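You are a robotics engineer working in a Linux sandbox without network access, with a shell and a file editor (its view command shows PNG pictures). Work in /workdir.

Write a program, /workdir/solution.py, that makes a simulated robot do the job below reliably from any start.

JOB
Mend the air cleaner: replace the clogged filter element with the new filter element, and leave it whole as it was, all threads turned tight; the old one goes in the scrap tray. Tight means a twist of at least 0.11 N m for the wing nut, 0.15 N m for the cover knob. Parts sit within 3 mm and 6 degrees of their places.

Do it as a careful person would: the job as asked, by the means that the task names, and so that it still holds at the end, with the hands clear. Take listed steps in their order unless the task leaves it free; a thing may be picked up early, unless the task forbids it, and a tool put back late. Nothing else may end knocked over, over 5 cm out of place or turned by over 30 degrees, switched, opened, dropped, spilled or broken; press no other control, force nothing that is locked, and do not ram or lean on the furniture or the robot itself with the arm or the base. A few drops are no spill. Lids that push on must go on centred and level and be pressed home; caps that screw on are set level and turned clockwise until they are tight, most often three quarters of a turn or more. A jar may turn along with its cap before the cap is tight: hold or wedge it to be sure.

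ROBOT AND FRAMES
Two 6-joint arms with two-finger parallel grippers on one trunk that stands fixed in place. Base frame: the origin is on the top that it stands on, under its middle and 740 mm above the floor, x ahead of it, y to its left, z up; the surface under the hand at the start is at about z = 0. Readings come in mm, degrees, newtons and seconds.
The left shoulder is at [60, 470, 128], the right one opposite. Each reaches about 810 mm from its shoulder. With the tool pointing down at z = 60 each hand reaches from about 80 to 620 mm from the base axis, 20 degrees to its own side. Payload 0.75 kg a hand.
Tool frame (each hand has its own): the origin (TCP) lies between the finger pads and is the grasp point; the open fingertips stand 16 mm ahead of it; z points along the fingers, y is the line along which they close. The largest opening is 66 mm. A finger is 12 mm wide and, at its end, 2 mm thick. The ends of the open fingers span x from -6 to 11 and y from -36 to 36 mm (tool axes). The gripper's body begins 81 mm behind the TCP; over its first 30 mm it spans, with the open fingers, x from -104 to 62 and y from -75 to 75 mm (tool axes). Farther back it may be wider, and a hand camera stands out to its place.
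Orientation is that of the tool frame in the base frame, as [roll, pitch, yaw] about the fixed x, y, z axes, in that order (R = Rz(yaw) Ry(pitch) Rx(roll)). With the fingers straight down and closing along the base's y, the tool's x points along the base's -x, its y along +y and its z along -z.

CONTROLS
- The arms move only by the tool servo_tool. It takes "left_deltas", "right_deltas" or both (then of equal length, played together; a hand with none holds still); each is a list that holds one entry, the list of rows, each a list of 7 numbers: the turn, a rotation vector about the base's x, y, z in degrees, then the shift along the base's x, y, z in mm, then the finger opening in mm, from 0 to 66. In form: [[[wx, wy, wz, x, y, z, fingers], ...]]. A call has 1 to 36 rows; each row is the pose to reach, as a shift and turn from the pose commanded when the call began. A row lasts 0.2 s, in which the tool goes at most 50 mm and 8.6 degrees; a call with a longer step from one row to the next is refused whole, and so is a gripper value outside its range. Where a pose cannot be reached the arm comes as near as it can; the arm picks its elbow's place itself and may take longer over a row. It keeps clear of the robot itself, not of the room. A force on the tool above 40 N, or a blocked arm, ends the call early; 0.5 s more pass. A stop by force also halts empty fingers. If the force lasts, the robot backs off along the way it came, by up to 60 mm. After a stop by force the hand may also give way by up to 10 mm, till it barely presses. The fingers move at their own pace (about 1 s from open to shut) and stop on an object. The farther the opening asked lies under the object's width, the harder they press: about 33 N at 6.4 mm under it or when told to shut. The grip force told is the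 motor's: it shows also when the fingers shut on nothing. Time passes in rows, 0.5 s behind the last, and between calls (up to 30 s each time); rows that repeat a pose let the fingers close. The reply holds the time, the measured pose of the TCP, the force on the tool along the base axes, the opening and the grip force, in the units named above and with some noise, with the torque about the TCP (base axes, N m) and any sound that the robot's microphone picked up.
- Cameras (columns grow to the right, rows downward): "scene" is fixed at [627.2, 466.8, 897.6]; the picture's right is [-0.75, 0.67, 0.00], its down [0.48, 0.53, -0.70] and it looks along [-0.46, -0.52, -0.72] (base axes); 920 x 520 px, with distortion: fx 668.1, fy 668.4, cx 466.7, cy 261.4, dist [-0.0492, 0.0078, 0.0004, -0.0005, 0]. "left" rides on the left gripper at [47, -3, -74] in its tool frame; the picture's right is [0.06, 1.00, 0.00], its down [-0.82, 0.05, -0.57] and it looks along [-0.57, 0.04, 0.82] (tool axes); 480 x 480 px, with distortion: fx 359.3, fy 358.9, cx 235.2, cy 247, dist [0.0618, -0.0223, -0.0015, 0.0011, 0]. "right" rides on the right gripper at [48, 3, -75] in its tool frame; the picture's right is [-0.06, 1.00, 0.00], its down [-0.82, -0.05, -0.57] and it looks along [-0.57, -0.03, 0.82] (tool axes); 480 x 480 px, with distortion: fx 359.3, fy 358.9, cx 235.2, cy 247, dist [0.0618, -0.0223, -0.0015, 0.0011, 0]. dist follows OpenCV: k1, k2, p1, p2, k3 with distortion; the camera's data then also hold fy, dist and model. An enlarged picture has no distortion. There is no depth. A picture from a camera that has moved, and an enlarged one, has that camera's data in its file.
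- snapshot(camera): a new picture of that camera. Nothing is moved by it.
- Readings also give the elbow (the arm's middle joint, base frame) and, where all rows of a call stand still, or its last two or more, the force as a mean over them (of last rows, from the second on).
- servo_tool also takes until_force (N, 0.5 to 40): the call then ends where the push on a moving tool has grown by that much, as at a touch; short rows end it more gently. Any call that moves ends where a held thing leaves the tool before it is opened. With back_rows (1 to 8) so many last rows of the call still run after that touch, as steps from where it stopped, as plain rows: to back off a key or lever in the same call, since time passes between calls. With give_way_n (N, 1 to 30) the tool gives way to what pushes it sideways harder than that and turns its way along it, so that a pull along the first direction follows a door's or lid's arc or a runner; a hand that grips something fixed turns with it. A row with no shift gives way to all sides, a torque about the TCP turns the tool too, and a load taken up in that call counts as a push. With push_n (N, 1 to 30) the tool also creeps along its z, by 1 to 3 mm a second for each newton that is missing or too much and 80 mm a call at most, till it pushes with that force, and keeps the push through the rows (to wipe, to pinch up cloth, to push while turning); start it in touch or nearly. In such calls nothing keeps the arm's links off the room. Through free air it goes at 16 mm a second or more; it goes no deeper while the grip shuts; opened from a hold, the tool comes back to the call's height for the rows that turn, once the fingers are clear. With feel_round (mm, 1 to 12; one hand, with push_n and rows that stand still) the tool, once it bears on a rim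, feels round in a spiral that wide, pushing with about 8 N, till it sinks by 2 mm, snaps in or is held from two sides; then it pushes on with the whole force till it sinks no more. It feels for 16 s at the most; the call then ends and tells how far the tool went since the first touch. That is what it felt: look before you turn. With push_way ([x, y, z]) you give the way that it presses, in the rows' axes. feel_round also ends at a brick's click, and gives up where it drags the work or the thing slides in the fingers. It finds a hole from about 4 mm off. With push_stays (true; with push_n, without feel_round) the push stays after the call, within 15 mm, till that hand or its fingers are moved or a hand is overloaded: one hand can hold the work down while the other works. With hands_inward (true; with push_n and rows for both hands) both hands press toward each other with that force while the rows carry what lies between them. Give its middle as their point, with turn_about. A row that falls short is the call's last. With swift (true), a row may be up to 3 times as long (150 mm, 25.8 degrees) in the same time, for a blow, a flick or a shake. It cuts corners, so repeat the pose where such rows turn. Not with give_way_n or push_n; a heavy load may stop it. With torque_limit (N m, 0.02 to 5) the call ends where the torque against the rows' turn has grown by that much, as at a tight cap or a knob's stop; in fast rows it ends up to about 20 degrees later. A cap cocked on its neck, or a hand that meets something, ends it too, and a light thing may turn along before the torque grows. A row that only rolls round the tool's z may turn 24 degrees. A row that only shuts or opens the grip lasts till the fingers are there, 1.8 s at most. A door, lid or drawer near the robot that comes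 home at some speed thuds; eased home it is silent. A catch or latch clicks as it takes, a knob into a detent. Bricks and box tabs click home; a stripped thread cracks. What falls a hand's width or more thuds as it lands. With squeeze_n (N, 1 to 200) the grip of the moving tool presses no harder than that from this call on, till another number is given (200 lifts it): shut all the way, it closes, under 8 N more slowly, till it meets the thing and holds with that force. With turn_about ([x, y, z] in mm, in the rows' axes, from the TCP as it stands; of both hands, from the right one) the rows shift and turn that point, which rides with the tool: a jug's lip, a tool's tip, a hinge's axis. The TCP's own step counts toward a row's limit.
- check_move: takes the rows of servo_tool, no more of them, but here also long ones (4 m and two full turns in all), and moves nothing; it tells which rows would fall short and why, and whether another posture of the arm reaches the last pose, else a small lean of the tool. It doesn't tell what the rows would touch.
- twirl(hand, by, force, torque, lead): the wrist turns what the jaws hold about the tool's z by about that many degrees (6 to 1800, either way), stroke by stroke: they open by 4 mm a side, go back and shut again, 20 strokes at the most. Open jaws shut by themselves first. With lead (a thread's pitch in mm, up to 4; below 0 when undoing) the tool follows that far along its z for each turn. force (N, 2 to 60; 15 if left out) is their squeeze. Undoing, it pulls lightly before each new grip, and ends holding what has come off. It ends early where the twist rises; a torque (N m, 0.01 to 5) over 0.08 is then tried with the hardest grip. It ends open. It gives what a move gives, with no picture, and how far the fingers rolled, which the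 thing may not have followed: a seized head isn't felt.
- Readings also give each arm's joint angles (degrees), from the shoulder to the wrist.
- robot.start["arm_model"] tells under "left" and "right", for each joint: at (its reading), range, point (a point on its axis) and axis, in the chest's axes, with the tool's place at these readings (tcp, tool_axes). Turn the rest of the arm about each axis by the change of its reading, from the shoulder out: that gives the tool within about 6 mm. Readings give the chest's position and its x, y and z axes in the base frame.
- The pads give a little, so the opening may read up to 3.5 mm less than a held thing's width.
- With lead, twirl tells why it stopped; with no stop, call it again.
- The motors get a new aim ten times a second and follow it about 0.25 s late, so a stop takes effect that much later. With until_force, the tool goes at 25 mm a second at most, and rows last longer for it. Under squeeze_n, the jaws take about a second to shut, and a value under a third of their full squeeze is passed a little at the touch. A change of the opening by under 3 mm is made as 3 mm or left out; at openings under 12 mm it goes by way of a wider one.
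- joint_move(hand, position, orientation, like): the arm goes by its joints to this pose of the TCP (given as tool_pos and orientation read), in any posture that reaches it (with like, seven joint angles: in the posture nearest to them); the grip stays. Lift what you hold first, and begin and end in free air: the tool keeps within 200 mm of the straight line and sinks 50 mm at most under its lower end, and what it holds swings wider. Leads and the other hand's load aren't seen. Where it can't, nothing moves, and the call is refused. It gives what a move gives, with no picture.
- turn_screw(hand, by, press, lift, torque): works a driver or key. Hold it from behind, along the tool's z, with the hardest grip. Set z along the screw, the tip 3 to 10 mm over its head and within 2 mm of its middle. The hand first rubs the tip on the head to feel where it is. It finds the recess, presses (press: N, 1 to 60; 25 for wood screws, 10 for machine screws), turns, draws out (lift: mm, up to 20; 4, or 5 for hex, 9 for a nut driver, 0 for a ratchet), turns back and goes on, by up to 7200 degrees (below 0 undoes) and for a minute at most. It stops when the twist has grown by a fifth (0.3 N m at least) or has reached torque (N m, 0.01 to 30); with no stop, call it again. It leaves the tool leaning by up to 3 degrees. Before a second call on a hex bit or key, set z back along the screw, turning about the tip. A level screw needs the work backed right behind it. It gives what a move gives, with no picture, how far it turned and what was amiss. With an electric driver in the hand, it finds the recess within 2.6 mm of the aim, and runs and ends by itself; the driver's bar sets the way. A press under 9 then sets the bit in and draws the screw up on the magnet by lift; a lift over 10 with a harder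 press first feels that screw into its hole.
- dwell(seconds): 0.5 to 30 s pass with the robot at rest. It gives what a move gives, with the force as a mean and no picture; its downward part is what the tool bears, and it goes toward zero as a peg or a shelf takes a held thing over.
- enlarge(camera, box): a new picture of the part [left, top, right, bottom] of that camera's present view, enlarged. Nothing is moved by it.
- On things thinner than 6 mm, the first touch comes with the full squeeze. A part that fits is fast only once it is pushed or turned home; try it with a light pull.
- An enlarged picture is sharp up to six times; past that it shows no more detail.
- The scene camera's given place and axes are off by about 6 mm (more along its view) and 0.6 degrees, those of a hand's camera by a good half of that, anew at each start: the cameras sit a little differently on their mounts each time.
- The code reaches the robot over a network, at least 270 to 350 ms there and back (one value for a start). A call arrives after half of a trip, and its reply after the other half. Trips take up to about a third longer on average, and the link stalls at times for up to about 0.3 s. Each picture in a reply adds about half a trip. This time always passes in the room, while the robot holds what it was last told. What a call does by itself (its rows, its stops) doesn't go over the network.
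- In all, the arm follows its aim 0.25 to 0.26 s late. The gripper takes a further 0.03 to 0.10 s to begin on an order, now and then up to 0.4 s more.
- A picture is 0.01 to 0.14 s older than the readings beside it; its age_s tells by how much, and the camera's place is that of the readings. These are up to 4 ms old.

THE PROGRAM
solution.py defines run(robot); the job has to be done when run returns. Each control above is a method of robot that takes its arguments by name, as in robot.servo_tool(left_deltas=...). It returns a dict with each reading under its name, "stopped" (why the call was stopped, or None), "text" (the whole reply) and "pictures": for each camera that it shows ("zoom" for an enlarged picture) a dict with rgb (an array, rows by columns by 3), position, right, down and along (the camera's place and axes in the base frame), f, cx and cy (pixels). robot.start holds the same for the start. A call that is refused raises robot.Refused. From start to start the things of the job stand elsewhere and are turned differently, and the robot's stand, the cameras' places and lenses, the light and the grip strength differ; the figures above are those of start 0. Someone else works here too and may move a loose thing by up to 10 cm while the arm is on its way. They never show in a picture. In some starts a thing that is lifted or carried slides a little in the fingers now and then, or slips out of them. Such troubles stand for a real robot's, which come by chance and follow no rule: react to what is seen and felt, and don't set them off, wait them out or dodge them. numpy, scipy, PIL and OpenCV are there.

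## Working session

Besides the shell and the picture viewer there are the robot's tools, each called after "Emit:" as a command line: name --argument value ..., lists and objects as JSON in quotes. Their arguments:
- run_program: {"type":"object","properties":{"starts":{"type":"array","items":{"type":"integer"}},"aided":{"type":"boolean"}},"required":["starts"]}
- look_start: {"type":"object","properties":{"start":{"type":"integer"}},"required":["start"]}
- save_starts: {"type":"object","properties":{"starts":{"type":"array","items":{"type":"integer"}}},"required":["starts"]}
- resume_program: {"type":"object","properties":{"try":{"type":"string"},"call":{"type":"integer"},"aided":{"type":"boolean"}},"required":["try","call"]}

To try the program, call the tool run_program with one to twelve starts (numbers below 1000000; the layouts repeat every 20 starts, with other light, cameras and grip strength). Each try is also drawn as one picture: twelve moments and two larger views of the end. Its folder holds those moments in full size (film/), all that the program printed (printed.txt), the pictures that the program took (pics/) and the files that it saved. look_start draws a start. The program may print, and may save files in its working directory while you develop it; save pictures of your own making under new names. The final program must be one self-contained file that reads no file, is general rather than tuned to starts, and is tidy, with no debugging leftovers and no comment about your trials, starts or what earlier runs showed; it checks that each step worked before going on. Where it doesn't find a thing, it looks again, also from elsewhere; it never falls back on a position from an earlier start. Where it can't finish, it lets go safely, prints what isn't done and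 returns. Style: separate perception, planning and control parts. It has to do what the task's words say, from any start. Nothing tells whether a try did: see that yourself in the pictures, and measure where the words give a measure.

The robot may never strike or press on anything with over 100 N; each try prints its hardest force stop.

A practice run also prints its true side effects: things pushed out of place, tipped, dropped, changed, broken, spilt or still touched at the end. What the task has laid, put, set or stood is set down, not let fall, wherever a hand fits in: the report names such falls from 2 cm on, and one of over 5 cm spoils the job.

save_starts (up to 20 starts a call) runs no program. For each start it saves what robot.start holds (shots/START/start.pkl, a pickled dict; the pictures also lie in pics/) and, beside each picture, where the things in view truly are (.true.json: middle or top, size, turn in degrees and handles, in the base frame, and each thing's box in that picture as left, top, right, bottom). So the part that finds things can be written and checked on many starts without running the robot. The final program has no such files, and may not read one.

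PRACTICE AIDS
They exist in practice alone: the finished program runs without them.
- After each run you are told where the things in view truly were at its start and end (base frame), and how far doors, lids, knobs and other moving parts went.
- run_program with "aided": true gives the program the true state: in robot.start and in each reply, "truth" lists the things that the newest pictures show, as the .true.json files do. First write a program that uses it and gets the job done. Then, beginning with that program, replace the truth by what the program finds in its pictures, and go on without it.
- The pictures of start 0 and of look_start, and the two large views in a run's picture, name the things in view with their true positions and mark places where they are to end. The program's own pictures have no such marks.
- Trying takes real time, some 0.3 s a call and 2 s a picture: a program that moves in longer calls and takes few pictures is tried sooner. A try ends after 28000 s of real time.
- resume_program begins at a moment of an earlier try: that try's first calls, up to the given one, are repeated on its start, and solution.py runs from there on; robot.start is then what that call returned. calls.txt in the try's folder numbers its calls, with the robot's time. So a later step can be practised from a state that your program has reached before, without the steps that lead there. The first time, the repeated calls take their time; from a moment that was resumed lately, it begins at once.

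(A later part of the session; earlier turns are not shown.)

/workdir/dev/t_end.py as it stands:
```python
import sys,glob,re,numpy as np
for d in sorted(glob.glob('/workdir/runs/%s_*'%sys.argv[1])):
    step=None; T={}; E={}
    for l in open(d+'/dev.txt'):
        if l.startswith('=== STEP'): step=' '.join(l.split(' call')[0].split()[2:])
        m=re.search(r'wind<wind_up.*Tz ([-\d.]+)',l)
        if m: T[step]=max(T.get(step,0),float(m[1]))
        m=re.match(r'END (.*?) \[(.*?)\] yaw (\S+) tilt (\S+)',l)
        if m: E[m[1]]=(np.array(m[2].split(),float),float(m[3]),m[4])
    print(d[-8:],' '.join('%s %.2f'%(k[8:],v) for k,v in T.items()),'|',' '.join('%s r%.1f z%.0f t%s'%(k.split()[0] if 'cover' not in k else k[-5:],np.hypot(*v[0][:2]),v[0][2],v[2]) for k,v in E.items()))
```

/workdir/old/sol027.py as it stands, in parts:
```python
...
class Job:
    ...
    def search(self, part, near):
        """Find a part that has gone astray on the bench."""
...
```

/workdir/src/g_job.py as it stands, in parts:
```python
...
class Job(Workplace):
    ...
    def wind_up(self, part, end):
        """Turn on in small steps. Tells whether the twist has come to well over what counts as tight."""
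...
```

Emit:
run_program --starts '[1104,1105,1106,1107,1109,1118]' --aided true

```text
start 1104: the program ran to its end; ended at 1756 s after 1225 calls; force stops 0; side effects: none; picture: runs/058_start1104/film.png
truly, at the start (base frame, mm): new filter element middle [121.0, 232.0, 23.0], turned 23.0 degrees; air cleaner cover middle [180.0, 20.0, 68.0], turned -90.0 degrees; cover knob middle [180.0, 20.0, 121.0], turned -90.0 degrees; scrap top [300.0, -250.0, 4.0], turned -90.0 degrees; scrap tray middle [300.0, -250.0, 15.0], turned -90.0 degrees; leaflet middle [571.0, -17.0, 133.0], turned -96.0 degrees
truly, at the end (base frame, mm): air cleaner cover middle [180.0, 20.0, 68.0], turned -90.0 degrees; cover knob middle [180.0, 20.0, 121.0], turned -85.0 degrees; clogged filter element middle [300.0, -245.0, 27.0], turned -91.0 degrees; scrap top [300.0, -250.0, 4.0], turned -90.0 degrees; scrap tray middle [300.0, -250.0, 15.0], turned -90.0 degrees

start 1105: the program ran to its end; ended at 1794 s after 1282 calls; force stops 0; side effects: none; picture: runs/058_start1105/film.png
truly, at the start (base frame, mm): new filter element middle [307.0, -102.0, 23.0], turned -172.0 degrees; air cleaner cover middle [170.0, -20.0, 68.0], turned 90.0 degrees; cover knob middle [170.0, -20.0, 121.0], turned 90.0 degrees; scrap tray middle [50.0, 250.0, 15.0], turned 90.0 degrees
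truly, at the end (base frame, mm): air cleaner cover middle [170.0, -20.0, 68.0], turned 90.0 degrees; cover knob middle [170.0, -20.0, 121.0], turned -109.0 degrees; clogged filter element middle [49.0, 249.0, 27.0], turned 89.0 degrees; scrap top [50.0, 250.0, 4.0], turned 90.0 degrees; scrap tray middle [50.0, 250.0, 15.0], turned 90.0 degrees

start 1106: the program ran to its end; ended at 1754 s after 1242 calls; force stops 0; side effects: none; picture: runs/058_start1106/film.png
truly, at the start (base frame, mm): new filter element middle [338.0, 220.0, 23.0], turned 36.0 degrees; air cleaner cover middle [230.0, 70.0, 68.0], turned -90.0 degrees; cover knob middle [230.0, 70.0, 121.0], turned -90.0 degrees; scrap top [350.0, -200.0, 4.0], turned -90.0 degrees; leaflet middle [522.0, 189.0, 133.0], turned -90.0 degrees; scrap tray middle [350.0, -200.0, 15.0], turned -90.0 degrees
truly, at the end (base frame, mm): air cleaner cover middle [230.0, 71.0, 68.0], turned -90.0 degrees; cover knob middle [230.0, 70.0, 121.0], turned -95.0 degrees; clogged filter element middle [349.0, -198.0, 27.0], turned -90.0 degrees; scrap top [350.0, -200.0, 4.0], turned -90.0 degrees; scrap tray middle [350.0, -200.0, 15.0], turned -90.0 degrees; leaflet middle [522.0, 189.0, 133.0], turned -90.0 degrees

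start 1107: the program ran to its end; ended at 1708 s after 1196 calls; force stops 0; side effects: none; picture: runs/058_start1107/film.png
truly, at the start (base frame, mm): new filter element middle [370.0, 182.0, 23.0], turned -126.0 degrees; air cleaner cover middle [230.0, 70.0, 68.0], turned -90.0 degrees; cover knob middle [230.0, 70.0, 121.0], turned -90.0 degrees; scrap top [350.0, -200.0, 4.0], turned -90.0 degrees; scrap tray middle [350.0, -200.0, 15.0], turned -90.0 degrees; leaflet middle [627.0, 147.0, 133.0], turned -88.0 degrees
truly, at the end (base frame, mm): air cleaner cover middle [230.0, 70.0, 68.0], turned -90.0 degrees; cover knob middle [230.0, 70.0, 121.0], turned -97.0 degrees; clogged filter element middle [352.0, -201.0, 27.0], turned -90.0 degrees; scrap top [350.0, -200.0, 4.0], turned -90.0 degrees; scrap tray middle [350.0, -200.0, 15.0], turned -90.0 degrees

start 1109: the program ran to its end; ended at 1955 s after 1320 calls; force stops 0; side effects: none; picture: runs/058_start1109/film.png
truly, at the start (base frame, mm): new filter element middle [299.0, 342.0, 23.0], turned -97.0 degrees; air cleaner cover middle [180.0, 20.0, 68.0], turned -90.0 degrees; cover knob middle [180.0, 20.0, 121.0], turned -90.0 degrees; scrap top [300.0, -250.0, 4.0], turned -90.0 degrees; leaflet middle [544.0, -98.0, 133.0], turned -81.0 degrees; scrap tray middle [300.0, -250.0, 15.0], turned -90.0 degrees
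truly, at the end (base frame, mm): air cleaner cover middle [180.0, 20.0, 68.0], turned -90.0 degrees; cover knob middle [180.0, 20.0, 121.0], turned -94.0 degrees; clogged filter element middle [300.0, -251.0, 27.0], turned -90.0 degrees; scrap top [300.0, -250.0, 4.0], turned -90.0 degrees; scrap tray middle [300.0, -250.0, 15.0], turned -90.0 degrees

start 1118: the program ran to its end; ended at 1777 s after 1261 calls; force stops 0; side effects: none; picture: runs/058_start1118/film.png
truly, at the start (base frame, mm): new filter element middle [328.0, 159.0, 23.0], turned 93.0 degrees; air cleaner cover middle [180.0, 120.0, 68.0], turned -90.0 degrees; cover knob middle [180.0, 120.0, 121.0], turned -90.0 degrees; scrap top [300.0, -150.0, 4.0], turned -90.0 degrees; leaflet middle [551.0, 183.0, 133.0], turned -90.0 degrees; scrap tray middle [300.0, -150.0, 15.0], turned -90.0 degrees
truly, at the end (base frame, mm): air cleaner cover middle [180.0, 119.0, 68.0], turned -90.0 degrees; cover knob middle [180.0, 120.0, 121.0], turned -92.0 degrees; clogged filter element middle [300.0, -150.0, 27.0], turned -90.0 degrees; scrap top [300.0, -150.0, 4.0], turned -90.0 degrees; scrap tray middle [300.0, -150.0, 15.0], turned -90.0 degrees; leaflet middle [551.0, 183.0, 133.0], turned -90.0 degrees
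```

```bash
cd /workdir; cp old/final_057.py solution.py; python dev/t_end.py 058; for d in runs/058_*; do echo "== $d"; grep -n '!!! TROUBLE\|DONE\|FAILED' $d/dev.txt | cut -c1-220; done
```

```text
tart1104 wing nut 0.22 cover knob 0.35 | new r0.0 z49 t0 foam r1.0 z43 t0 sealing r0.0 z76 t0 wide r0.0 z82 t0 wing r0.0 z93 t0 cover r0.0 z68 t0  knob r0.0 z121 t0
tart1105 wing nut 0.37 cover knob 0.37 | new r1.0 z49 t0 foam r0.0 z43 t0 sealing r1.0 z76 t0 wide r0.0 z82 t0 wing r0.0 z93 t0 cover r0.0 z68 t0  knob r0.0 z121 t0
tart1106 wing nut 0.37 cover knob 0.34 | new r1.0 z49 t0 foam r1.0 z43 t0 sealing r1.4 z76 t0 wide r1.0 z82 t0 wing r0.0 z93 t0 cover r1.0 z68 t0  knob r0.0 z121 t0
tart1107 wing nut 0.31 cover knob 0.42 | new r1.4 z49 t0 foam r0.0 z43 t0 sealing r1.0 z76 t0 wide r0.0 z82 t0 wing r0.0 z93 t0 cover r0.0 z68 t0  knob r0.0 z121 t0
tart1109 wing nut 0.32 cover knob 0.39 | new r1.0 z49 t0 foam r0.0 z43 t0 sealing r1.0 z76 t0 wide r1.0 z82 t0 wing r0.0 z93 t0 cover r0.0 z68 t0  knob r0.0 z121 t0
tart1118 wing nut 0.36 cover knob 0.35 | new r1.0 z49 t0 foam r1.0 z43 t0 sealing r1.0 z76 t0 wide r0.0 z82 t0 wing r0.0 z93 t0 cover r1.0 z68 t0  knob r0.0 z121 t0
== runs/058_start1104
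1150:DONE 1752.0
== runs/058_start1105
511:!!! TROUBLE play<play<glide<lift_off the clogged filter element left the fingers
647:!!! TROUBLE see_on_bench<pick<fetch<install the sealing washer is not where it was
1193:DONE 1789.8
== runs/058_start1106
685:!!! TROUBLE see_on_bench<pick<fetch<install the wide washer is not where it was
1167:DONE 1750.0
== runs/058_start1107
1118:DONE 1703.9
== runs/058_start1109
631:!!! TROUBLE see_on_bench<pick<fetch<install the sealing washer is not where it was
1240:DONE 1951.1
== runs/058_start1118
1187:DONE 1772.3
```

```bash
cd /workdir; cat src/f_arm.py
```

```text
class Arm:
    """Moves one hand in true coordinates, against the errors of its readings and the friction of its joints."""

    def __init__(self, robot, side):
        self.robot, self.side = robot, side
        self.chain = Chain(robot.start, side)
        self._note(robot.start)
        self.ways = np.zeros(6)
        self.drag = {1: [6.0], -1: [4.0]}
        self.command, self.adrift = self.read, True  # adrift: the robot's commanded pose is only roughly known
        self.opening = min(self.width, 66.0)
        self.errors = np.zeros(13)
        self.mount = None
        self.gains = None
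        self.part, self.held = None, None
        self.nose = 0.0  # how far ahead of the hand lies the point that is steered

    def _note(self, reply):
        def reading(name):
            return np.array(reply[f"{self.side}_{name}"], float)

        axes = Rotation.from_euler("xyz", reading("orientation"), degrees=True).as_matrix()
        self.read = pose(reading("tool_pos"), axes) @ PADS
        self.posture = reading("joint angles")
        self.angles = self.chain.solve(self.read, self.posture[JOINTS])
        self.width = float(reading("width"))
        self.force = reading("contact_force")
        self.torque = reading("torque")
        self.stopped = reply["stopped"]
        self.fell_short = "out of reach" in reply["text"]

    def true_pose(self, angles, errors=None):
        """The hand's true pose at joint angles as they are read."""
        errors = self.errors if errors is None else errors
        hand = nudged(self.chain.forward(angles + errors[:6])[0], errors[6:9])
        return hand @ pose([*errors[9:11], 0], turn([*errors[11:13], 0]))

    @property
    def hand(self):
        return self.true_pose(self.angles)

    @property
    def shoulder(self):
        return self.chain.points[1] + self.errors[6:9]

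    def bearing(self, position):
        """The direction from the shoulder to a position."""
        x, y, _ = position - self.shoulder
        return np.degrees(np.arctan2(y, x))

    def facing(self, position, yaw):
        """Of the two headings along a yaw, the one that leads away from the shoulder."""
        bearing = self.bearing(position)
        return bearing + wrapped(yaw - bearing, 180)

    def twist(self, hand):
        return wrapped(heading_of(hand) - self.bearing(hand[:3, 3]))

    def reach_left(self, position):
        """How much farther the arm could stretch with the fingers straight down at a position."""
        return self.chain.span - norm(position + [0, 0, self.chain.hand_length] - self.shoulder)

    def at_ease(self, hand):
        """Tells whether the arm reaches a pose with all its joints well off their stops and the wrist bent."""
        angles = self._angles_for(hand, self.angles)
        slack = np.minimum(angles - self.chain.low, self.chain.high - angles)
        return slack.min() > 5 and abs(angles[WRIST[1]]) > 10 and norm(gap(self.true_pose(angles), hand)) < 1

    def within_reach(self, hand):
        """The pose, drawn toward the shoulder as far as needed."""
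        inward = -3 * along(self.bearing(hand[:3, 3]))
        for _ in range(100):
            if self.reach_left(hand[:3, 3]) < 8:
                hand = nudged(hand, inward)
        return hand

    def fit_errors(self, sightings):
        """Explain sightings (joint angles, true pose) by offsets of the joints, the base and the hand."""
        spread = np.r_[[3] * 6, 25, 25, 3, 1, 1, 0.3, 0.3]

        def misses(errors):
            gaps = [gap(self.true_pose(angles, errors), true) for angles, true in sightings]
            return np.r_[np.ravel(gaps / np.repeat([0.3, 0.12], 3)), errors / spread]

        self.errors = least_squares(misses, self.errors, loss="soft_l1", f_scale=2, x_scale=spread).x

    def _angles_for(self, hand, guess):
        """Joint angles, as they will read, for a true pose."""
        plain = hand @ inverse(pose([*self.errors[9:11], 0], turn([*self.errors[11:13], 0])))
        return self.chain.solve(nudged(plain, -self.errors[6:9]), guess + self.errors[:6]) - self.errors[:6]

    def _aim(self, angles):
        return self.chain.forward(angles)[0]

    def _lag(self):
        return self.chain.solve(self.command, self.angles) - self.angles

    def _lead(self, angles, ways):
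        """How far the aim of each joint has to lead it to turn it one way (1), the other (-1) or not at all (0)."""
        lever = norm((self._aim(angles)[:3, 3] - self.chain.points[1])[:2])
        sag = np.array([0.03, -lever / 405, -0.35, 0, -0.1, 0.03])
        friction = np.array([0.15, lever / 590, 0.36, 0.12, 0.16, 0.15])
        return sag + ways * friction

    def play(self, commands, **options):
        """Run through commanded poses. Tells whether the rows ran to their end."""
        rows, last = [], self.command @ inverse(PADS)
        for command in commands:
            step = gap(last, command @ inverse(PADS))
            count = int(max(norm(step[:3]) / 48, norm(step[3:]) / (25 if options.get("swift") else 8.4))) + 1
            rows += [nudged(last, step * (k + 1) / count) for k in range(count)]
            last = rows[-1]
        for first in range(0, len(rows), 36):
            start = self.command @ inverse(PADS)
            deltas = [[*np.roll(gap(start, row), 3).tolist(), float(self.opening)] for row in rows[first:first + 36]]
            self._note(self.robot.servo_tool(**{f"{self.side}_deltas": [deltas]}, **options))
            self.command = rows[first:first + 36][-1] @ PADS
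            if self.stopped or self.fell_short:
                band = self._lead(self.angles, -1), self._lead(self.angles, 1)
                lag = np.clip(0 if self.stopped else self._lag(), *band)
                self.command, self.adrift = self._aim(self.angles + lag), True
            if self.stopped:
                break
        if self.part and (self.width < 1.5 or "left the tool" in (self.stopped or "")):
            part, self.part, self.nose = self.part, None, 0.0
            raise Trouble(f"the {part.name} left the fingers")
        return not self.stopped

    def anchor(self):
        """In free air, tell the robot the commanded pose outright if the two have come apart."""
        if self.adrift:
            tool = self.command @ inverse(PADS)
            angles = Rotation.from_matrix(tool[:3, :3]).as_euler("xyz", degrees=True)
            try:
                self._note(self.robot.joint_move(hand=self.side, position=tool[:3, 3].tolist(),
                                                 orientation=angles.tolist(), like=self.posture.tolist()))
            except self.robot.Refused:
                return
            self.adrift = bool(self.stopped)

    def _follow(self, hands, **options):
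        """Go through true poses, leading each joint by its friction."""
        commands, angles = [], self.angles
        for hand in hands:
            earlier, angles = angles, self._angles_for(hand, angles)
            self.ways = np.clip((angles - earlier) / 0.06, -1, 1)
            commands.append(self._aim(angles + self._lead(angles, self.ways)))
        return self.play(commands, **options)

    def travel(self, *hands, opening=None, pace=7):
        """Go through free air by way of these poses, never rolling the wrist through its end stop."""
        self.opening = self.opening if opening is None else opening
        path = [self.hand]
        for end in hands:
            start = path[-1]
            leans = [inverse(downward(p[:3, 3], heading_of(p))) @ p for p in (start, end)]
            lean = gap(*leans)[3:]
            swing = self.twist(end) - self.twist(start) + wrapped(self.bearing(end[:3, 3]) - self.bearing(start[:3, 3]))
            count = int(max(norm(end[:3, 3] - start[:3, 3]) / 30, (abs(swing) + norm(lean)) / pace)) + 1
            path += [downward(start[:3, 3] * (1 - share) + end[:3, 3] * share, heading_of(start) + swing * share)
                     @ nudged(leans[0], np.r_[0, 0, 0, lean * share]) for share in np.arange(1, count + 1) / count]
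        if not self._follow(path[1:], swift=pace > 8):
            raise Trouble(f"the {self.side} hand was stopped on its way")

    def _slopes(self):
        hand, slopes = self.chain.forward(self.angles + self.errors[:6])
        slopes[:3] += np.radians(np.cross(slopes[3:].T, self.nose * hand[:3, 2])).T
        return slopes

    def _gap_to(self, target):
        nose = pose([0, 0, self.nose])
        return gap(self.hand @ nose, target @ nose)

    def _turns(self, shift, joints):
        """Turns of only these joints for a short step, true in place and as near as can be in direction."""
        weights, turns = np.repeat([1, 0.2], 3), np.zeros(6)
        turns[joints] = np.linalg.lstsq(self._slopes()[:, joints] * weights[:, None], shift * weights, rcond=None)[0]
        return turns

    def _step(self, turns, ways=None):
        """Turn the joints a little. One that has stuck so far keeps part of the lead that it had."""
        if np.abs(turns).max() > 20:
            raise Trouble(f"the {self.side} hand is far off its way")
        self.ways = np.sign(turns) * (np.abs(turns) > 0.04) if ways is None else ways
        edge = self._lead(self.angles, self.ways)
        beyond = self._lag() - edge
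        return self.play([self._aim(self.angles + turns + edge + 0.6 * beyond * (self.ways * beyond >= 0))])

    def _note_drag(self, way):
        """After a rise (way 1) or descent (-1) through free air, note the force that the joints' friction shows as."""
        if np.all((self.ways * self._slopes()[2] * way)[[SHOULDER, ELBOW]] > 0):
            self.drag[way] = self.drag[way][-6:] + [-way * self.force[2]]

    def hover(self, target, height):
        """Come down the last 21 mm to a height over the target, with the hand set true, ready to glide."""
        for above in (14, 7, 0):
            shift = self._gap_to(nudged(target, [0, 0, height + above]))
            shift[2] = min(shift[2], -3)
            turns = self._turns(shift, [SWING, SHOULDER, ELBOW, *WRIST])
            if self._step(turns if abs(turns[SWING]) > 0.15 else self._turns(shift, [SHOULDER, ELBOW, *WRIST])):
                self._note_drag(-1)

    def go_straight(self, target):
        """Go slowly along a straight line. Tells whether nothing stopped the hand."""
        step = gap(self.hand, target)
        count = int(norm(step[:3]) / 12) + 1
        return self._follow([nudged(self.hand, step * (k + 1) / count) for k in range(count)])

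    def rise(self, height):
        """Go straight up through free air."""
        if self.go_straight(nudged(self.hand, [0, 0, height])):
            self._note_drag(1)

    def _steering(self, target):
        """The step to a pose. A hand that has come to lean is held by something and is not steered sideways."""
        error = self._gap_to(target)
        error[:2] *= ramp(norm(error[3:5]), 3.5, 2.5)
        return error

    def glide(self, target, longest=7.0, force=5.0):
        """Rise or sink to a pose in steps that each make up for the sideways error of the last.

        Shoulder and elbow never turn back, so that their friction shows as a steady force.
        Returns how far short of the target's height the hand was held up by a force beyond that, or 0.
        """
        way, earlier = int(np.sign(target[2, 3] - self.hand[2, 3])), []
        for _ in range(60):
            error = self._steering(target)
            left = error[2] * way
            if left < 0.7:
                return 0.0
            pushed = earlier and -way * self.force[2] > np.median(self.drag[way]) + force
            if pushed or (len(earlier) > 3 and earlier[-4] - left < 0.5):
                break
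            earlier.append(left)
            shift = np.r_[np.clip(error[:2], -3, 3), way * left / np.ceil(left / longest), 0.4 * error[3:5], error[5]]
            onward = way * np.sign(self._slopes()[2])
            turns = self._turns(shift, [SHOULDER, ELBOW, *WRIST])
            turns = self._turns(shift, [j for j in (SHOULDER, ELBOW) if turns[j] * onward[j] > 0] + WRIST)
            ways = np.sign(turns) * (np.abs(turns) > 0.04)
            ways[[SHOULDER, ELBOW]] = onward[[SHOULDER, ELBOW]]
            if not self._step(turns, ways):
                break
        return max(0.0, (target[2, 3] - self.hand[2, 3]) * way)

    def settle(self, target, depth):
        """Glide the last few mm to a pose, ending no more than depth under it, or to a touch."""
        for _ in range(3):
            if -depth < self.hand[2, 3] - target[2, 3] < 0.7:
                return
            if self.glide(target, longest=3, force=3) > 0:
                return self.relax()

    def trim(self, target, within=0.45):
        """Bring the hand right over or under a pose by the wrist alone, which has the least friction."""
        for _ in range(6):
            error = self._steering(target) * [1, 1, 0, 0, 0, 1]
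            if norm(error[:2]) < within:
                return
            self._step(self._turns(error, WRIST))

    def shift(self, target):
        """Go a short way sideways to a pose, and get there closely."""
        for _ in range(2):
            if self._follow([target]):
                break
        self.trim(target)

    def relax(self):
        """Stop pushing on whatever the hand touches."""
        self.play([self._aim(self.angles + self._lead(self.angles, 0))])

    def grip(self, opening, squeeze=200):
        self.opening = opening
        self.play([self.command], squeeze_n=squeeze)

    def grasp(self, part, where):
        """Shut the fingers on a part that lies at that pose."""
        self.grip(0, part.squeeze)
        if abs(self.width - part.width) > 3:
            raise Trouble(f"the fingers missed the {part.name}")
        held = inverse(self.hand) @ where
        yaw = yaw_of(where) - heading_of(self.hand)
        yaw = yaw - wrapped(yaw, 180) if part.bulky else yaw if part.period else 0
        lean = np.degrees(np.arctan2(-held[0, 2], -held[2, 2]))
        axes = turn([0, 180 + lean * (abs(lean) > 12), 0]) @ turn([0, 0, yaw])
        self.part, self.held = part, pose(held[:3, 3] * [1, 0, 1], axes)

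    def pose_for(self, where, heading):
        """The hand's pose, near that heading, that brings the held part to a place."""
        spin = heading - heading_of(where @ inverse(self.held))
        spin -= wrapped(spin, 180) if self.part.bulky else 0
        return where @ upright([0, 0, 0], spin) @ inverse(self.held)

    @property
    def load(self):
        """The pose of the held part."""
        return self.hand @ self.held

    def release(self, opening):
        self.part, self.nose = None, 0.0
        self.relax()
        self.grip(opening)

    def roll(self, axis, angle, rise=0.0, press=0.0, pace=7.5, **options):
        """Turn the hand about an upright axis, anticlockwise as seen from above, aiming press mm too low."""
        start, count = self.hand, int(abs(angle) / pace) + 1
        return self._follow([
            pose(axis + turn([0, 0, angle * share]) @ (start[:3, 3] - axis) + [0, 0, rise * share - press],
                 turn([0, 0, angle * share]) @ start[:3, :3])
            for share in np.arange(1, count + 1) / count], swift=pace > 8, **options)

    def wind(self, angle):
        """Turn the hand's aim clockwise a little further. Returns the torque against that."""
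        self.play([self.command @ pose(axes=turn([0, 0, angle]))])
        return self.torque[2]

    def look(self):
        """A view from the hand's camera once the arm has settled, with the fingers masked."""
        self._note(self.robot.dwell(seconds=0.5))
        view = View(self.robot.snapshot(camera=self.side)["pictures"][self.side], self.gains)
        self.gains = view.gains
        if self.mount is None:
            self.mount = fit_mount(view, inverse(self.read) @ view.camera, self.width)
        view.camera = self.hand @ self.mount
        view.hide(placed(fingers(self.width) + finger_roots(self.width), self.hand))
        return view
```

```bash
cd /workdir; awk '/=== STEP install wing nut/,/=== STEP install .*cover/' runs/058_start1104/dev.txt | grep -v SEE | tail -48 | cut -c1-210; echo; awk '/=== STEP install wing nut/,/=== STEP install .*cover/' runs/058_start1107/dev.txt | grep -v SEE | tail -32 | cut -c1-210
```

```text
901 t1272 l glide<grasp_to_turn<screw_tight [179.6 16.4 105.3] h80 tl0.4 lag [-0.2 0. -0.1] F [ 2 -2 4] Tz 0.0 w 23.1  
902 t1274 l glide<grasp_to_turn<screw_tight [179.4 17. 103. ] h81 tl0.2 lag [-0.5 0.2 -0.3] F [-1 3 1] Tz -0.01 w 23.1  
903 t1275 l grip<grasp<grasp_to_turn [178.8 17.1 102.8] h81 tl0.2 lag [-0.5 0.1 -0.3] F [ 2 -3 5] Tz 0.02 w 15.1  
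904 t1279 l roll<screw_tight<install [178.5 17.5 102.1] h-101 tl0.2 lag [-0.9 -0.7 -0. ] F [-3 11 -5] Tz 0.02 w 15.1  
905 t1280 l relax<release<screw_tight [178.5 17.5 102.1] h-101 tl0.2 lag [-1.2 -0.4 -0.1] F [ 1 -1 -2] Tz 0.0 w 15.1  
906 t1281 l grip<release<screw_tight [178.6 17.5 102.2] h-101 tl0.2 lag [-1.2 -0.3 -0.1] F [ 0 -2 -1] Tz 0.04 w 50.2  
907 t1284 l travel<grasp_to_turn<screw_tight [179.6 16.8 116.1] h79 tl0.2 lag [-1.9 -0.5 0.2] F [ 1 -4 -4] Tz -0.02 w 50.2  
910 t1288 l grip<grasp_to_turn<screw_tight [179.4 16.8 117. ] h79 tl0.2 lag [-1.9 -0.3 0. ] F [ 2 -10 -1] Tz -0.02 w 23.1  
911 t1288 l glide<grasp_to_turn<screw_tight [180.3 15.4 113.9] h79 tl0.3 lag [-0.6 0.5 -0.4] F [ 1 -2 4] Tz 0.03 w 23.1  
912 t1290 l glide<grasp_to_turn<screw_tight [179.6 17.2 108.9] h79 tl0.5 lag [-0.6 0.4 -0.5] F [ 1 -2 5] Tz 0.04 w 23.1  
913 t1291 l glide<grasp_to_turn<screw_tight [179.9 16.5 104.9] h80 tl0.4 lag [-0.6 0.3 -0.3] F [ 1 -1 6] Tz -0.01 w 23.1  
914 t1292 l glide<grasp_to_turn<screw_tight [179.4 17. 102.7] h80 tl0.4 lag [-0.4 -0.1 0.1] F [ 1 -3 4] Tz 0.03 w 23.1  
915 t1293 l grip<grasp<grasp_to_turn [178.6 16.8 102.1] h79 tl0.4 lag [-0.4 -0.1 0.1] F [0 0 5] Tz 0.04 w 15.1  
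917 t1304 l roll<screw_tight<install [178.4 17.3 101.6] h-101 tl0.5 lag [-1. -0.6 0.1] F [-1 -2 -1] Tz 0.05 w 15.1  
918 t1305 l relax<release<screw_tight [178.4 17.3 101.6] h-101 tl0.5 lag [-1.2 -0.4 -0.1] F [ 0 -4 0] Tz 0.04 w 15.1  
919 t1307 l grip<release<screw_tight [178.6 17.3 101.6] h-101 tl0.5 lag [-1.2 -0.3 -0.1] F [ 0 -2 0] Tz 0.0 w 50.2  
920 t1310 l travel<grasp_to_turn<screw_tight [179.7 17.1 115.2] h79 tl0.3 lag [-1.9 -0.4 0.3] F [ 2 -11 -2] Tz -0.01 w 50.2  
923 t1313 l grip<grasp_to_turn<screw_tight [178.8 17.7 115.7] h79 tl0.1 lag [-1.7 -0.4 0.2] F [ 0 -6 -3] Tz 0.0 w 23.1  
924 t1314 l glide<grasp_to_turn<screw_tight [179.6 17.2 112.6] h80 tl0.2 lag [-0.3 -0.1 -0.2] F [ 1 -2 3] Tz -0.03 w 23.1  
925 t1315 l glide<grasp_to_turn<screw_tight [179.7 17.6 109. ] h80 tl0.3 lag [-0.3 -0.2 -0.2] F [ 0 -2 4] Tz 0.02 w 23.1  
926 t1316 l glide<grasp_to_turn<screw_tight [179.2 16.7 105.7] h80 tl0.2 lag [-0.3 -0.2 0.1] F [ 1 -2 3] Tz 0.02 w 23.1  
927 t1317 l glide<grasp_to_turn<screw_tight [179.5 17.3 102. ] h80 tl0.3 lag [-0.4 -0.1 -0.2] F [0 2 3] Tz 0.05 w 23.1  
928 t1319 l grip<grasp<grasp_to_turn [178.6 17.3 100.7] h80 tl0.4 lag [-0.6 -0.1 -0.2] F [-2 8 3] Tz -0.02 w 15.1  
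930 t1332 l roll<screw_tight<install [178.5 17.2 100.2] h-100 tl0.5 lag [-0.8 -0.9 0.2] F [-2 7 -1] Tz 0.11 w 15.1  
931 t1334 l relax<release<screw_tight [178.5 17.1 100.3] h-101 tl0.5 lag [-1.2 -0.3 -0.1] F [ 2 -6 3] Tz -0.01 w 15.1  
932 t1335 l grip<release<screw_tight [178.7 16.8 100.2] h-101 tl0.6 lag [-1.2 -0.4 0.1] F [ 2 -5 1] Tz 0.01 w 50.2  
933 t1338 l travel<grasp_to_turn<screw_tight [178. 16.9 116.1] h79 tl0.1 lag [-1.8 -0.1 -0. ] F [ 2 -10 -1] Tz -0.01 w 50.2  
936 t1342 l grip<grasp_to_turn<screw_tight [178.4 17.2 116.4] h79 tl0.3 lag [-1.8 -0.1 -0. ] F [ 4 -15 1] Tz 0.01 w 23.1  
937 t1343 l glide<grasp_to_turn<screw_tight [178.7 17.1 112.9] h80 tl0.5 lag [-0.4 -0. -0.3] F [ 0 -1 4] Tz 0.0 w 23.1  
938 t1344 l glide<grasp_to_turn<screw_tight [178.8 16.5 110. ] h80 tl0.4 lag [-0.4 0.1 -0.3] F [ 1 -3 5] Tz 0.01 w 23.1  
939 t1345 l glide<grasp_to_turn<screw_tight [180.3 16.7 105.7] h80 tl1.0 lag [-0.7 0.4 -0.6] F [ 0 -2 5] Tz -0.02 w 23.1  
940 t1346 l glide<grasp_to_turn<screw_tight [179.8 17.2 101.4] h80 tl0.9 lag [-0.4 0.1 -0.2] F [ 1 -3 5] Tz -0.04 w 23.1  
941 t1347 l grip<grasp<grasp_to_turn [178.6 17.2 101. ] h80 tl0.9 lag [-0.4 -0.1 -0.1] F [0 4 6] Tz 0.01 w 15.1  
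942 t1349 l roll<screw_tight<install [178.6 17.3 101.1] h65 tl0.8 lag [-0.4 0. -0. ] F [ 1 2 -1] Tz -0.17 w 15.1 stopped in row 4 (left hand): the torque grew by the amount asked; the commanded pose is now the 
943 t1350 l wind<wind_up<screw_tight [178.7 17.3 101. ] h63 tl0.6 lag [-0.4 -0. 0. ] F [ 0 -3 -1] Tz 0.22 w 15.1  
944 t1352 l wind<wind_up<screw_tight [178.8 17.5 101.1] h59 tl0.6 lag [-0.3 -0.1 0.1] F [-1 5 -3] Tz 0.21 w 15.1  
945 t1353 l wind<wind_up<screw_tight [179.1 17.9 100.9] h55 tl0.6 lag [-0.3 -0.2 0.1] F [-2 7 -3] Tz 0.15 w 15.1  
946 t1354 l wind<wind_up<screw_tight [179.4 18.1 100.9] h51 tl0.7 lag [-0.3 -0.2 -0. ] F [-2 8 -3] Tz 0.11 w 15.1  
947 t1355 l relax<release<screw_tight [179.5 18.2 101. ] h51 tl0.7 lag [-1.1 -0.4 -0.1] F [ -2 6 -10] Tz -0.24 w 15.1  
948 t1357 l grip<release<screw_tight [179.8 16.8 102.7] h52 tl0.6 lag [-1.2 0. -0.2] F [ 0 -1 -3] Tz -0.01 w 50.2  
949 t1358 l go_straight<rise<install [180.2 14.5 133.5] h53 tl1.2 lag [-1.6 -0.2 0. ] F [ 1 -2 -6] Tz -0.03 w 50.2  
950 t1364 l travel<fly<view_from [179.7 16.3 144.7] h-89 tl0.7 lag [-0.6 1.8 -2.1] F [ 1 -2 4] Tz 0.02 w 66.0  
951 t1365 l ANCHOR moved [ 1. 0.4 -7.6 -0.1 -0.4 -0.6] adrift False lag [ 0.26 -0.64 0.32 -0.21 -0.47 -0.26]
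END new filter element [ 0. 0. 49.] yaw 90.0 tilt 0
END foam sleeve [ 1. -0. 43.] yaw -90.0 tilt 0
END wide washer [ 0. 0. 82.] yaw -90.0 tilt 0
END wing nut [ 0. 0. 93.] yaw 58.0 tilt 0
=== STEP install cover call 953 t 1366.5

922 t1279 l roll<screw_tight<install [214.3 54.6 102.2] h-90 tl0.7 lag [-0.8 -0.7 0.4] F [-1 0 -1] Tz 0.07 w 15.2  
923 t1280 l relax<release<screw_tight [214.3 54.6 102.2] h-90 tl0.7 lag [-1.1 -0.3 -0.1] F [ 4 -8 1] Tz 0.01 w 15.2  
924 t1282 l grip<release<screw_tight [214.3 54.7 102.2] h-90 tl0.7 lag [-1. -0.4 -0.1] F [ 3 -7 1] Tz -0.02 w 50.3  
925 t1285 l travel<grasp_to_turn<screw_tight [214.5 56.3 114.7] h90 tl0.1 lag [-1.5 -0.5 0.4] F [ 4 -8 -3] Tz 0.04 w 50.3  
928 t1288 l grip<grasp_to_turn<screw_tight [214.2 57. 115.3] h90 tl0.1 lag [-1.4 -0.5 0.3] F [ 3 -6 -3] Tz 0.0 w 23.3  
929 t1289 l glide<grasp_to_turn<screw_tight [214.5 56.4 111.9] h91 tl0.2 lag [-0. -0.3 -0.1] F [ 1 -1 3] Tz -0.06 w 23.3  
930 t1290 l glide<grasp_to_turn<screw_tight [214.2 56.9 108.4] h90 tl0.2 lag [ 0.1 -0.5 0. ] F [1 0 5] Tz 0.01 w 23.3  
931 t1291 l glide<grasp_to_turn<screw_tight [214.4 56.5 104.9] h90 tl0.1 lag [-0.1 -0.2 -0.3] F [ 1 -1 4] Tz 0.01 w 23.3  
932 t1292 l glide<grasp_to_turn<screw_tight [214.7 56.8 102.9] h91 tl0.2 lag [-0.1 -0.2 -0.4] F [0 0 4] Tz 0.02 w 23.3  
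933 t1294 l grip<grasp<grasp_to_turn [215.5 56.4 102.4] h91 tl0.3 lag [-0.2 -0.2 -0.2] F [ 2 -4 9] Tz -0.02 w 15.2  
935 t1303 l roll<screw_tight<install [214.7 54.4 102. ] h-90 tl0.4 lag [-1. -0.5 0.4] F [ 0 0 -2] Tz 0.13 w 15.2  
936 t1304 l relax<release<screw_tight [214.7 54.4 102. ] h-90 tl0.4 lag [-1.1 -0.4 -0.1] F [ 3 -6 2] Tz -0.02 w 15.2  
937 t1306 l grip<release<screw_tight [214.8 53.9 101.6] h-90 tl0.7 lag [-1. -0.6 0.3] F [ 4 -6 2] Tz -0.04 w 50.3  
938 t1308 l travel<grasp_to_turn<screw_tight [215.5 56.1 114.1] h90 tl0.1 lag [-1.7 -0.2 0.1] F [ 6 -10 -1] Tz 0.01 w 50.3  
941 t1312 l grip<grasp_to_turn<screw_tight [215. 56.5 114.5] h90 tl0.2 lag [-1.5 -0.5 0.2] F [ 6 -11 0] Tz -0.01 w 23.3  
942 t1313 l glide<grasp_to_turn<screw_tight [214.6 57.6 110.9] h91 tl0.2 lag [ 0.1 -0.6 -0.1] F [ 1 -1 4] Tz -0.03 w 23.3  
943 t1314 l glide<grasp_to_turn<screw_tight [214.8 56.4 104.7] h91 tl0.3 lag [-0.1 -0.4 0.1] F [ 1 -1 4] Tz -0.01 w 23.3  
944 t1315 l glide<grasp_to_turn<screw_tight [214.9 56.1 101.3] h91 tl0.3 lag [-0.2 -0.3 -0. ] F [ 0 -1 4] Tz 0.01 w 23.3  
945 t1316 l grip<grasp<grasp_to_turn [215.2 56.1 101.1] h91 tl0.3 lag [-0.2 -0.3 0. ] F [0 0 6] Tz 0.01 w 15.2  
946 t1320 l roll<screw_tight<install [216.9 57.2 101. ] h48 tl0.5 lag [-0.3 0. -0. ] F [1 2 2] Tz -0.04 w 14.1 stopped in row 10 (left hand): the torque grew by the amount asked; the commanded pose is now the m
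947 t1322 l wind<wind_up<screw_tight [217.1 57.2 101.1] h46 tl0.5 lag [-0.3 -0. 0. ] F [ 1 -1 1] Tz 0.26 w 14.4  
948 t1322 l wind<wind_up<screw_tight [217.3 57.1 101.2] h43 tl0.6 lag [-0.3 -0. 0.1] F [ 1 -5 0] Tz 0.31 w 14.4  
949 t1324 l relax<release<screw_tight [217.3 57.2 101.2] h43 tl0.7 lag [-1. -0.4 -0.1] F [ 0 -1 -8] Tz 0.03 w 14.4  
950 t1325 l grip<release<screw_tight [217.4 57.1 101.5] h43 tl0.7 lag [-1. -0.3 -0.1] F [ 0 -1 -5] Tz 0.02 w 50.3  
951 t1326 l go_straight<rise<install [218.4 54.3 130.3] h43 tl1.5 lag [-1.6 -0.2 0.2] F [ 0 -2 -6] Tz -0.01 w 50.3  
952 t1332 l travel<fly<view_from [216.6 55. 144.7] h-88 tl0.8 lag [-0.7 2. -2.5] F [ 0 -1 5] Tz 0.01 w 65.9  
953 t1333 l ANCHOR moved [ -0.9 1.1 -11.8 -0. -0.4 -0.1] adrift False lag [ 0.17 -0.81 -0.22 -0.15 -0.05 0.04]
END new filter element [-1. -1. 49.] yaw -90.0 tilt 0
END foam sleeve [ 0. 0. 43.] yaw -90.0 tilt 0
END wide washer [ 0. 0. 82.] yaw -90.0 tilt 0
END wing nut [ 0. 0. 93.] yaw 68.0 tilt 0
=== STEP install cover call 955 t 1334.3
```

```bash
cd /workdir; cat > dev/t_wind.py <<'E'
import sys,glob,re,numpy as np
for r in sys.argv[1:]:
  for d in sorted(glob.glob('/workdir/runs/%s_*'%r)):
    step=None; S={}
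    try: L=open(d+'/dev.txt').read().split('\n')
    except: continue
    prev=False
    for l in L:
        if l.startswith('=== STEP'): step=' '.join(l.split(' call')[0].split()[2:])
        m=re.search(r'wind<wind_up.*Tz ([-\d.]+)',l)
        if m:
            if not prev: S.setdefault(step,[]).append([])
            S[step][-1].append(float(m[1]))
        prev=bool(m)
    for k,v in S.items():
        if max(v[-1])<(0.30 if 'nut' in k else 0.34): print(d[-13:],k,v[-2:])
E
python dev/t_wind.py 044 045 046 047 048 049 050 051 052 053 054 055 056 058
```

```text
/052_start414 install wing nut [[0.28, 0.14]]
058_start1104 install wing nut [[0.22, 0.21, 0.15, 0.11]]
```

```bash
cd /workdir; grep -n "NUT = \|KNOB = \|TIGHT = " -A3 src/b_shapes.py | cut -c1-160; for r in 058_start1104 058_start1107 052_start414; do echo == $r; grep '^frame' runs/$r/dev.txt; awk '/=== STEP install wing nut/,/=== STEP install .*cover/' runs/$r/dev.txt | grep 'SEE\|roll<\|wind<\|grasp<\|relax<\|END wing' | tail -17 | cut -c1-190; done
```

```text
127:KNOB = Part("cover knob", star_knob(), 30, seat=110, bore=0, hold=21, width=33, opening=50)
128-COVER = Part("cover", [block("red", 118.2, 76, 3, 49), block("red", 67.6, 52.6, 45, 84, 3.3)], 180,
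129-             seat=26, bore=80, hold=78, width=51.5, opening=66)
130:NUT = Part("wing nut", wing_nut(), 180, seat=84, bore=0, hold=18.4, width=15, opening=50)
131-WASHER = Part("wide washer", [block("yellow", 34, 34, 0, 4, 0.5)], 0,
132-              seat=80, bore=0, hold=15, width=34, opening=52)
133-SEAL = Part("sealing washer", [block("blue", 27.5, 27.5, 0, 8, 0.9)], 0,
--
143:TIGHT = {NUT: 0.11, KNOB: 0.15}  # N m
144-PITCH, THREAD_LENGTH = 1.05, 6.8
145-
146-SLEEVE = Thing("foam sleeve", [block(None, 96, 58, 0, 34), face("pale", 96, 58, 34), face("not pale", 85, 47, 34)], 180)
== 058_start1104
frame [-0.53 -2.41 0. 0. 0. -0.19]
915 t1293 l grip<grasp<grasp_to_turn [178.6 16.8 102.1] h79 tl0.4 lag [-0.4 -0.1 0.1] F [0 0 5] Tz 0.04 w 15.1  
917 t1304 l roll<screw_tight<install [178.4 17.3 101.6] h-101 tl0.5 lag [-1. -0.6 0.1] F [-1 -2 -1] Tz 0.05 w 15.1  
918 t1305 l relax<release<screw_tight [178.4 17.3 101.6] h-101 tl0.5 lag [-1.2 -0.4 -0.1] F [ 0 -4 0] Tz 0.04 w 15.1  
SEE wing nut sight_on_stud<see_on_stud c0.82 s0.90 v0.83 [178.9 16.1 85.3] moved [-0.6 -0.9 0.3 0. 0.1 -9.7] ERR [-0.6 -0.9 -0. ] yaw 0.3 tilt 0.1/0
928 t1319 l grip<grasp<grasp_to_turn [178.6 17.3 100.7] h80 tl0.4 lag [-0.6 -0.1 -0.2] F [-2 8 3] Tz -0.02 w 15.1  
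930 t1332 l roll<screw_tight<install [178.5 17.2 100.2] h-100 tl0.5 lag [-0.8 -0.9 0.2] F [-2 7 -1] Tz 0.11 w 15.1  
931 t1334 l relax<release<screw_tight [178.5 17.1 100.3] h-101 tl0.5 lag [-1.2 -0.3 -0.1] F [ 2 -6 3] Tz -0.01 w 15.1  
SEE wing nut sight_on_stud<see_on_stud c0.82 s0.88 v0.81 [179. 16.4 84.4] moved [-0.5 -0.6 -0.1 0.1 -0.1 -9.7] ERR [-0.5 -0.7 0.1] yaw 0.3 tilt 0.2/0
941 t1347 l grip<grasp<grasp_to_turn [178.6 17.2 101. ] h80 tl0.9 lag [-0.4 -0.1 -0.1] F [0 4 6] Tz 0.01 w 15.1  
942 t1349 l roll<screw_tight<install [178.6 17.3 101.1] h65 tl0.8 lag [-0.4 0. -0. ] F [ 1 2 -1] Tz -0.17 w 15.1 stopped in row 4 (left hand): the torque grew by the amount asked; the comman
943 t1350 l wind<wind_up<screw_tight [178.7 17.3 101. ] h63 tl0.6 lag [-0.4 -0. 0. ] F [ 0 -3 -1] Tz 0.22 w 15.1  
944 t1352 l wind<wind_up<screw_tight [178.8 17.5 101.1] h59 tl0.6 lag [-0.3 -0.1 0.1] F [-1 5 -3] Tz 0.21 w 15.1  
945 t1353 l wind<wind_up<screw_tight [179.1 17.9 100.9] h55 tl0.6 lag [-0.3 -0.2 0.1] F [-2 7 -3] Tz 0.15 w 15.1  
946 t1354 l wind<wind_up<screw_tight [179.4 18.1 100.9] h51 tl0.7 lag [-0.3 -0.2 -0. ] F [-2 8 -3] Tz 0.11 w 15.1  
947 t1355 l relax<release<screw_tight [179.5 18.2 101. ] h51 tl0.7 lag [-1.1 -0.4 -0.1] F [ -2 6 -10] Tz -0.24 w 15.1  
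SEE wing nut sight_on_stud<seek_on_stud c0.84 s0.80 v0.87 [179. 17.2 83. ] moved [ -0.6 0.2 -1.4 -0.1 -0.1 -32.4] ERR [-0.6 0.3 -1.4] yaw -0.4 tilt 0.1/0
END wing nut [ 0. 0. 93.] yaw 58.0 tilt 0
== 058_start1107
frame [-13.02 -19.43 0. 0. 0. 1.26]
910 t1253 l relax<release<screw_tight [214.7 54.4 102.1] h-90 tl0.8 lag [-1.1 -0.3 -0.1] F [ 4 -9 4] Tz -0.03 w 15.2  
SEE wing nut sight_on_stud<see_on_stud c0.74 s0.81 v0.85 [215.6 53.7 86.9] moved [ 0.2 -1.9 1.4 0.2 -0.2 -0.5] ERR [ 0.1 -1.9 1.6] yaw 0.5 tilt 0.3/0
920 t1266 l grip<grasp<grasp_to_turn [215.2 56.3 103. ] h91 tl0.7 lag [-0.2 -0.3 -0.1] F [-2 4 5] Tz -0.01 w 15.2  
922 t1279 l roll<screw_tight<install [214.3 54.6 102.2] h-90 tl0.7 lag [-0.8 -0.7 0.4] F [-1 0 -1] Tz 0.07 w 15.2  
923 t1280 l relax<release<screw_tight [214.3 54.6 102.2] h-90 tl0.7 lag [-1.1 -0.3 -0.1] F [ 4 -8 1] Tz 0.01 w 15.2  
SEE wing nut sight_on_stud<see_on_stud c0.73 s0.83 v0.83 [215.6 53.5 86.3] moved [ 0.3 -2.1 1.3 0.1 -0.3 -0.8] ERR [ 0.2 -2.1 0.9] yaw 0.2 tilt 0.3/0
933 t1294 l grip<grasp<grasp_to_turn [215.5 56.4 102.4] h91 tl0.3 lag [-0.2 -0.2 -0.2] F [ 2 -4 9] Tz -0.02 w 15.2  
935 t1303 l roll<screw_tight<install [214.7 54.4 102. ] h-90 tl0.4 lag [-1. -0.5 0.4] F [ 0 0 -2] Tz 0.13 w 15.2  
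936 t1304 l relax<release<screw_tight [214.7 54.4 102. ] h-90 tl0.4 lag [-1.1 -0.4 -0.1] F [ 3 -6 2] Tz -0.02 w 15.2  
SEE wing nut sight_on_stud<see_on_stud c0.73 s0.82 v0.81 [215.7 53.7 85.8] moved [ 0.3 -1.9 1.4 0.2 -0.2 -0.6] ERR [ 0.2 -1.9 1.5] yaw 0.4 tilt 0.3/0
945 t1316 l grip<grasp<grasp_to_turn [215.2 56.1 101.1] h91 tl0.3 lag [-0.2 -0.3 0. ] F [0 0 6] Tz 0.01 w 15.2  
946 t1320 l roll<screw_tight<install [216.9 57.2 101. ] h48 tl0.5 lag [-0.3 0. -0. ] F [1 2 2] Tz -0.04 w 14.1 stopped in row 10 (left hand): the torque grew by the amount asked; the command
947 t1322 l wind<wind_up<screw_tight [217.1 57.2 101.1] h46 tl0.5 lag [-0.3 -0. 0. ] F [ 1 -1 1] Tz 0.26 w 14.4  
948 t1322 l wind<wind_up<screw_tight [217.3 57.1 101.2] h43 tl0.6 lag [-0.3 -0. 0.1] F [ 1 -5 0] Tz 0.31 w 14.4  
949 t1324 l relax<release<screw_tight [217.3 57.2 101.2] h43 tl0.7 lag [-1. -0.4 -0.1] F [ 0 -1 -8] Tz 0.03 w 14.4  
SEE wing nut sight_on_stud<seek_on_stud c0.78 s0.77 v0.85 [214.9 56.7 84. ] moved [ -0.4 1. -0.3 -0.1 0. -21.8] ERR [-0.4 1.1 -0.3] yaw 0.2 tilt 0.1/0
END wing nut [ 0. 0. 93.] yaw 68.0 tilt 0
== 052_start414
frame [ 6.05 -4.74 0. 0. 0. 0.12]
884 t1247 r relax<release<screw_tight [ 177.1 -123.2 102.3] h-83 tl0.3 lag [-0.8 -0.5 0.1] F [ 1 -1 1] Tz 0.03 w 15.5  
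SEE wing nut sight_on_stud<see_on_stud c0.79 s0.87 v0.87 [ 176.9 -124.6 84.2] moved [ 0.6 -0.3 -1.3 0.2 -0. 7.7] ERR [ 0.6 -0.3 -1.1] yaw -0.3 tilt 0.2/0
894 t1261 r grip<grasp<grasp_to_turn [ 176.9 -124. 102.1] h98 tl0.9 lag [-0.4 -0.1 0.1] F [0 2 6] Tz -0.02 w 15.5  
896 t1273 r roll<screw_tight<install [ 177.6 -123.1 101.7] h-82 tl0.6 lag [-1.4 -0.1 0.5] F [ 4 9 -4] Tz 0.08 w 15.5  
897 t1274 r relax<release<screw_tight [ 177.6 -123. 101.7] h-82 tl0.5 lag [-0.9 -0.4 -0.1] F [1 3 4] Tz -0.05 w 15.5  
SEE wing nut sight_on_stud<see_on_stud c0.77 s0.84 v0.82 [ 177. -124.9 83.8] moved [ 0.7 -0.5 -1.2 0.2 -0.1 7.4] ERR [ 0.7 -0.6 -1.6] yaw 0.4 tilt 0.2/0
907 t1287 r grip<grasp<grasp_to_turn [ 176.9 -124.6 103.1] h97 tl0.6 lag [-1.4 -0.9 0.4] F [ 2 5 -1] Tz 0.04 w 15.5  
908 t1299 r roll<screw_tight<install [ 177.3 -122.9 102.2] h-82 tl0.2 lag [-1.2 -0.2 0.5] F [4 9 1] Tz 0.09 w 15.5  
909 t1300 r relax<release<screw_tight [ 177.2 -122.8 102.3] h-82 tl0.3 lag [-0.9 -0.4 -0. ] F [0 2 5] Tz -0.16 w 15.5  
SEE wing nut sight_on_stud<see_on_stud c0.77 s0.82 v0.82 [ 176.7 -124.8 83.2] moved [ 0.4 -0.4 -1.3 0.1 0. 8.3] ERR [ 0.4 -0.4 -1.1] yaw 0.3 tilt 0.2/0
918 t1312 r grip<grasp<grasp_to_turn [ 177.4 -126.2 99.6] h99 tl0.2 lag [-0.3 -0.6 0.3] F [ 0 -5 3] Tz 0.01 w 15.5  
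919 t1316 r roll<screw_tight<install [ 175.7 -125.3 99.6] h59 tl0.4 lag [-0.3 0. -0. ] F [-1 -2 -1] Tz -0.08 w 14.5 stopped in row 9 (right hand): the torque grew by the amount asked; the co
920 t1317 r wind<wind_up<screw_tight [ 175.7 -125.2 99.6] h58 tl0.4 lag [-0.3 0.1 -0.1] F [ 0 -2 0] Tz 0.28 w 14.5  
921 t1318 r wind<wind_up<screw_tight [ 175.7 -124.9 99.6] h53 tl0.6 lag [-0.3 0.1 -0. ] F [0 1 2] Tz 0.14 w 14.9  
922 t1319 r relax<release<screw_tight [ 175.7 -124.8 99.6] h54 tl0.6 lag [-0.9 -0.4 -0.1] F [-1 -1 -6] Tz 0.04 w 14.5  
SEE wing nut sight_on_stud<seek_on_stud c0.88 s0.93 v0.92 [ 176.6 -124. 82.4] moved [ 0.3 0.3 -1.9 -0. 0.1 -8.7] ERR [ 0.3 0.4 -1.9] yaw 0.3 tilt 0.1/0
END wing nut [ 0. 0. 93.] yaw -99.0 tilt 0
```

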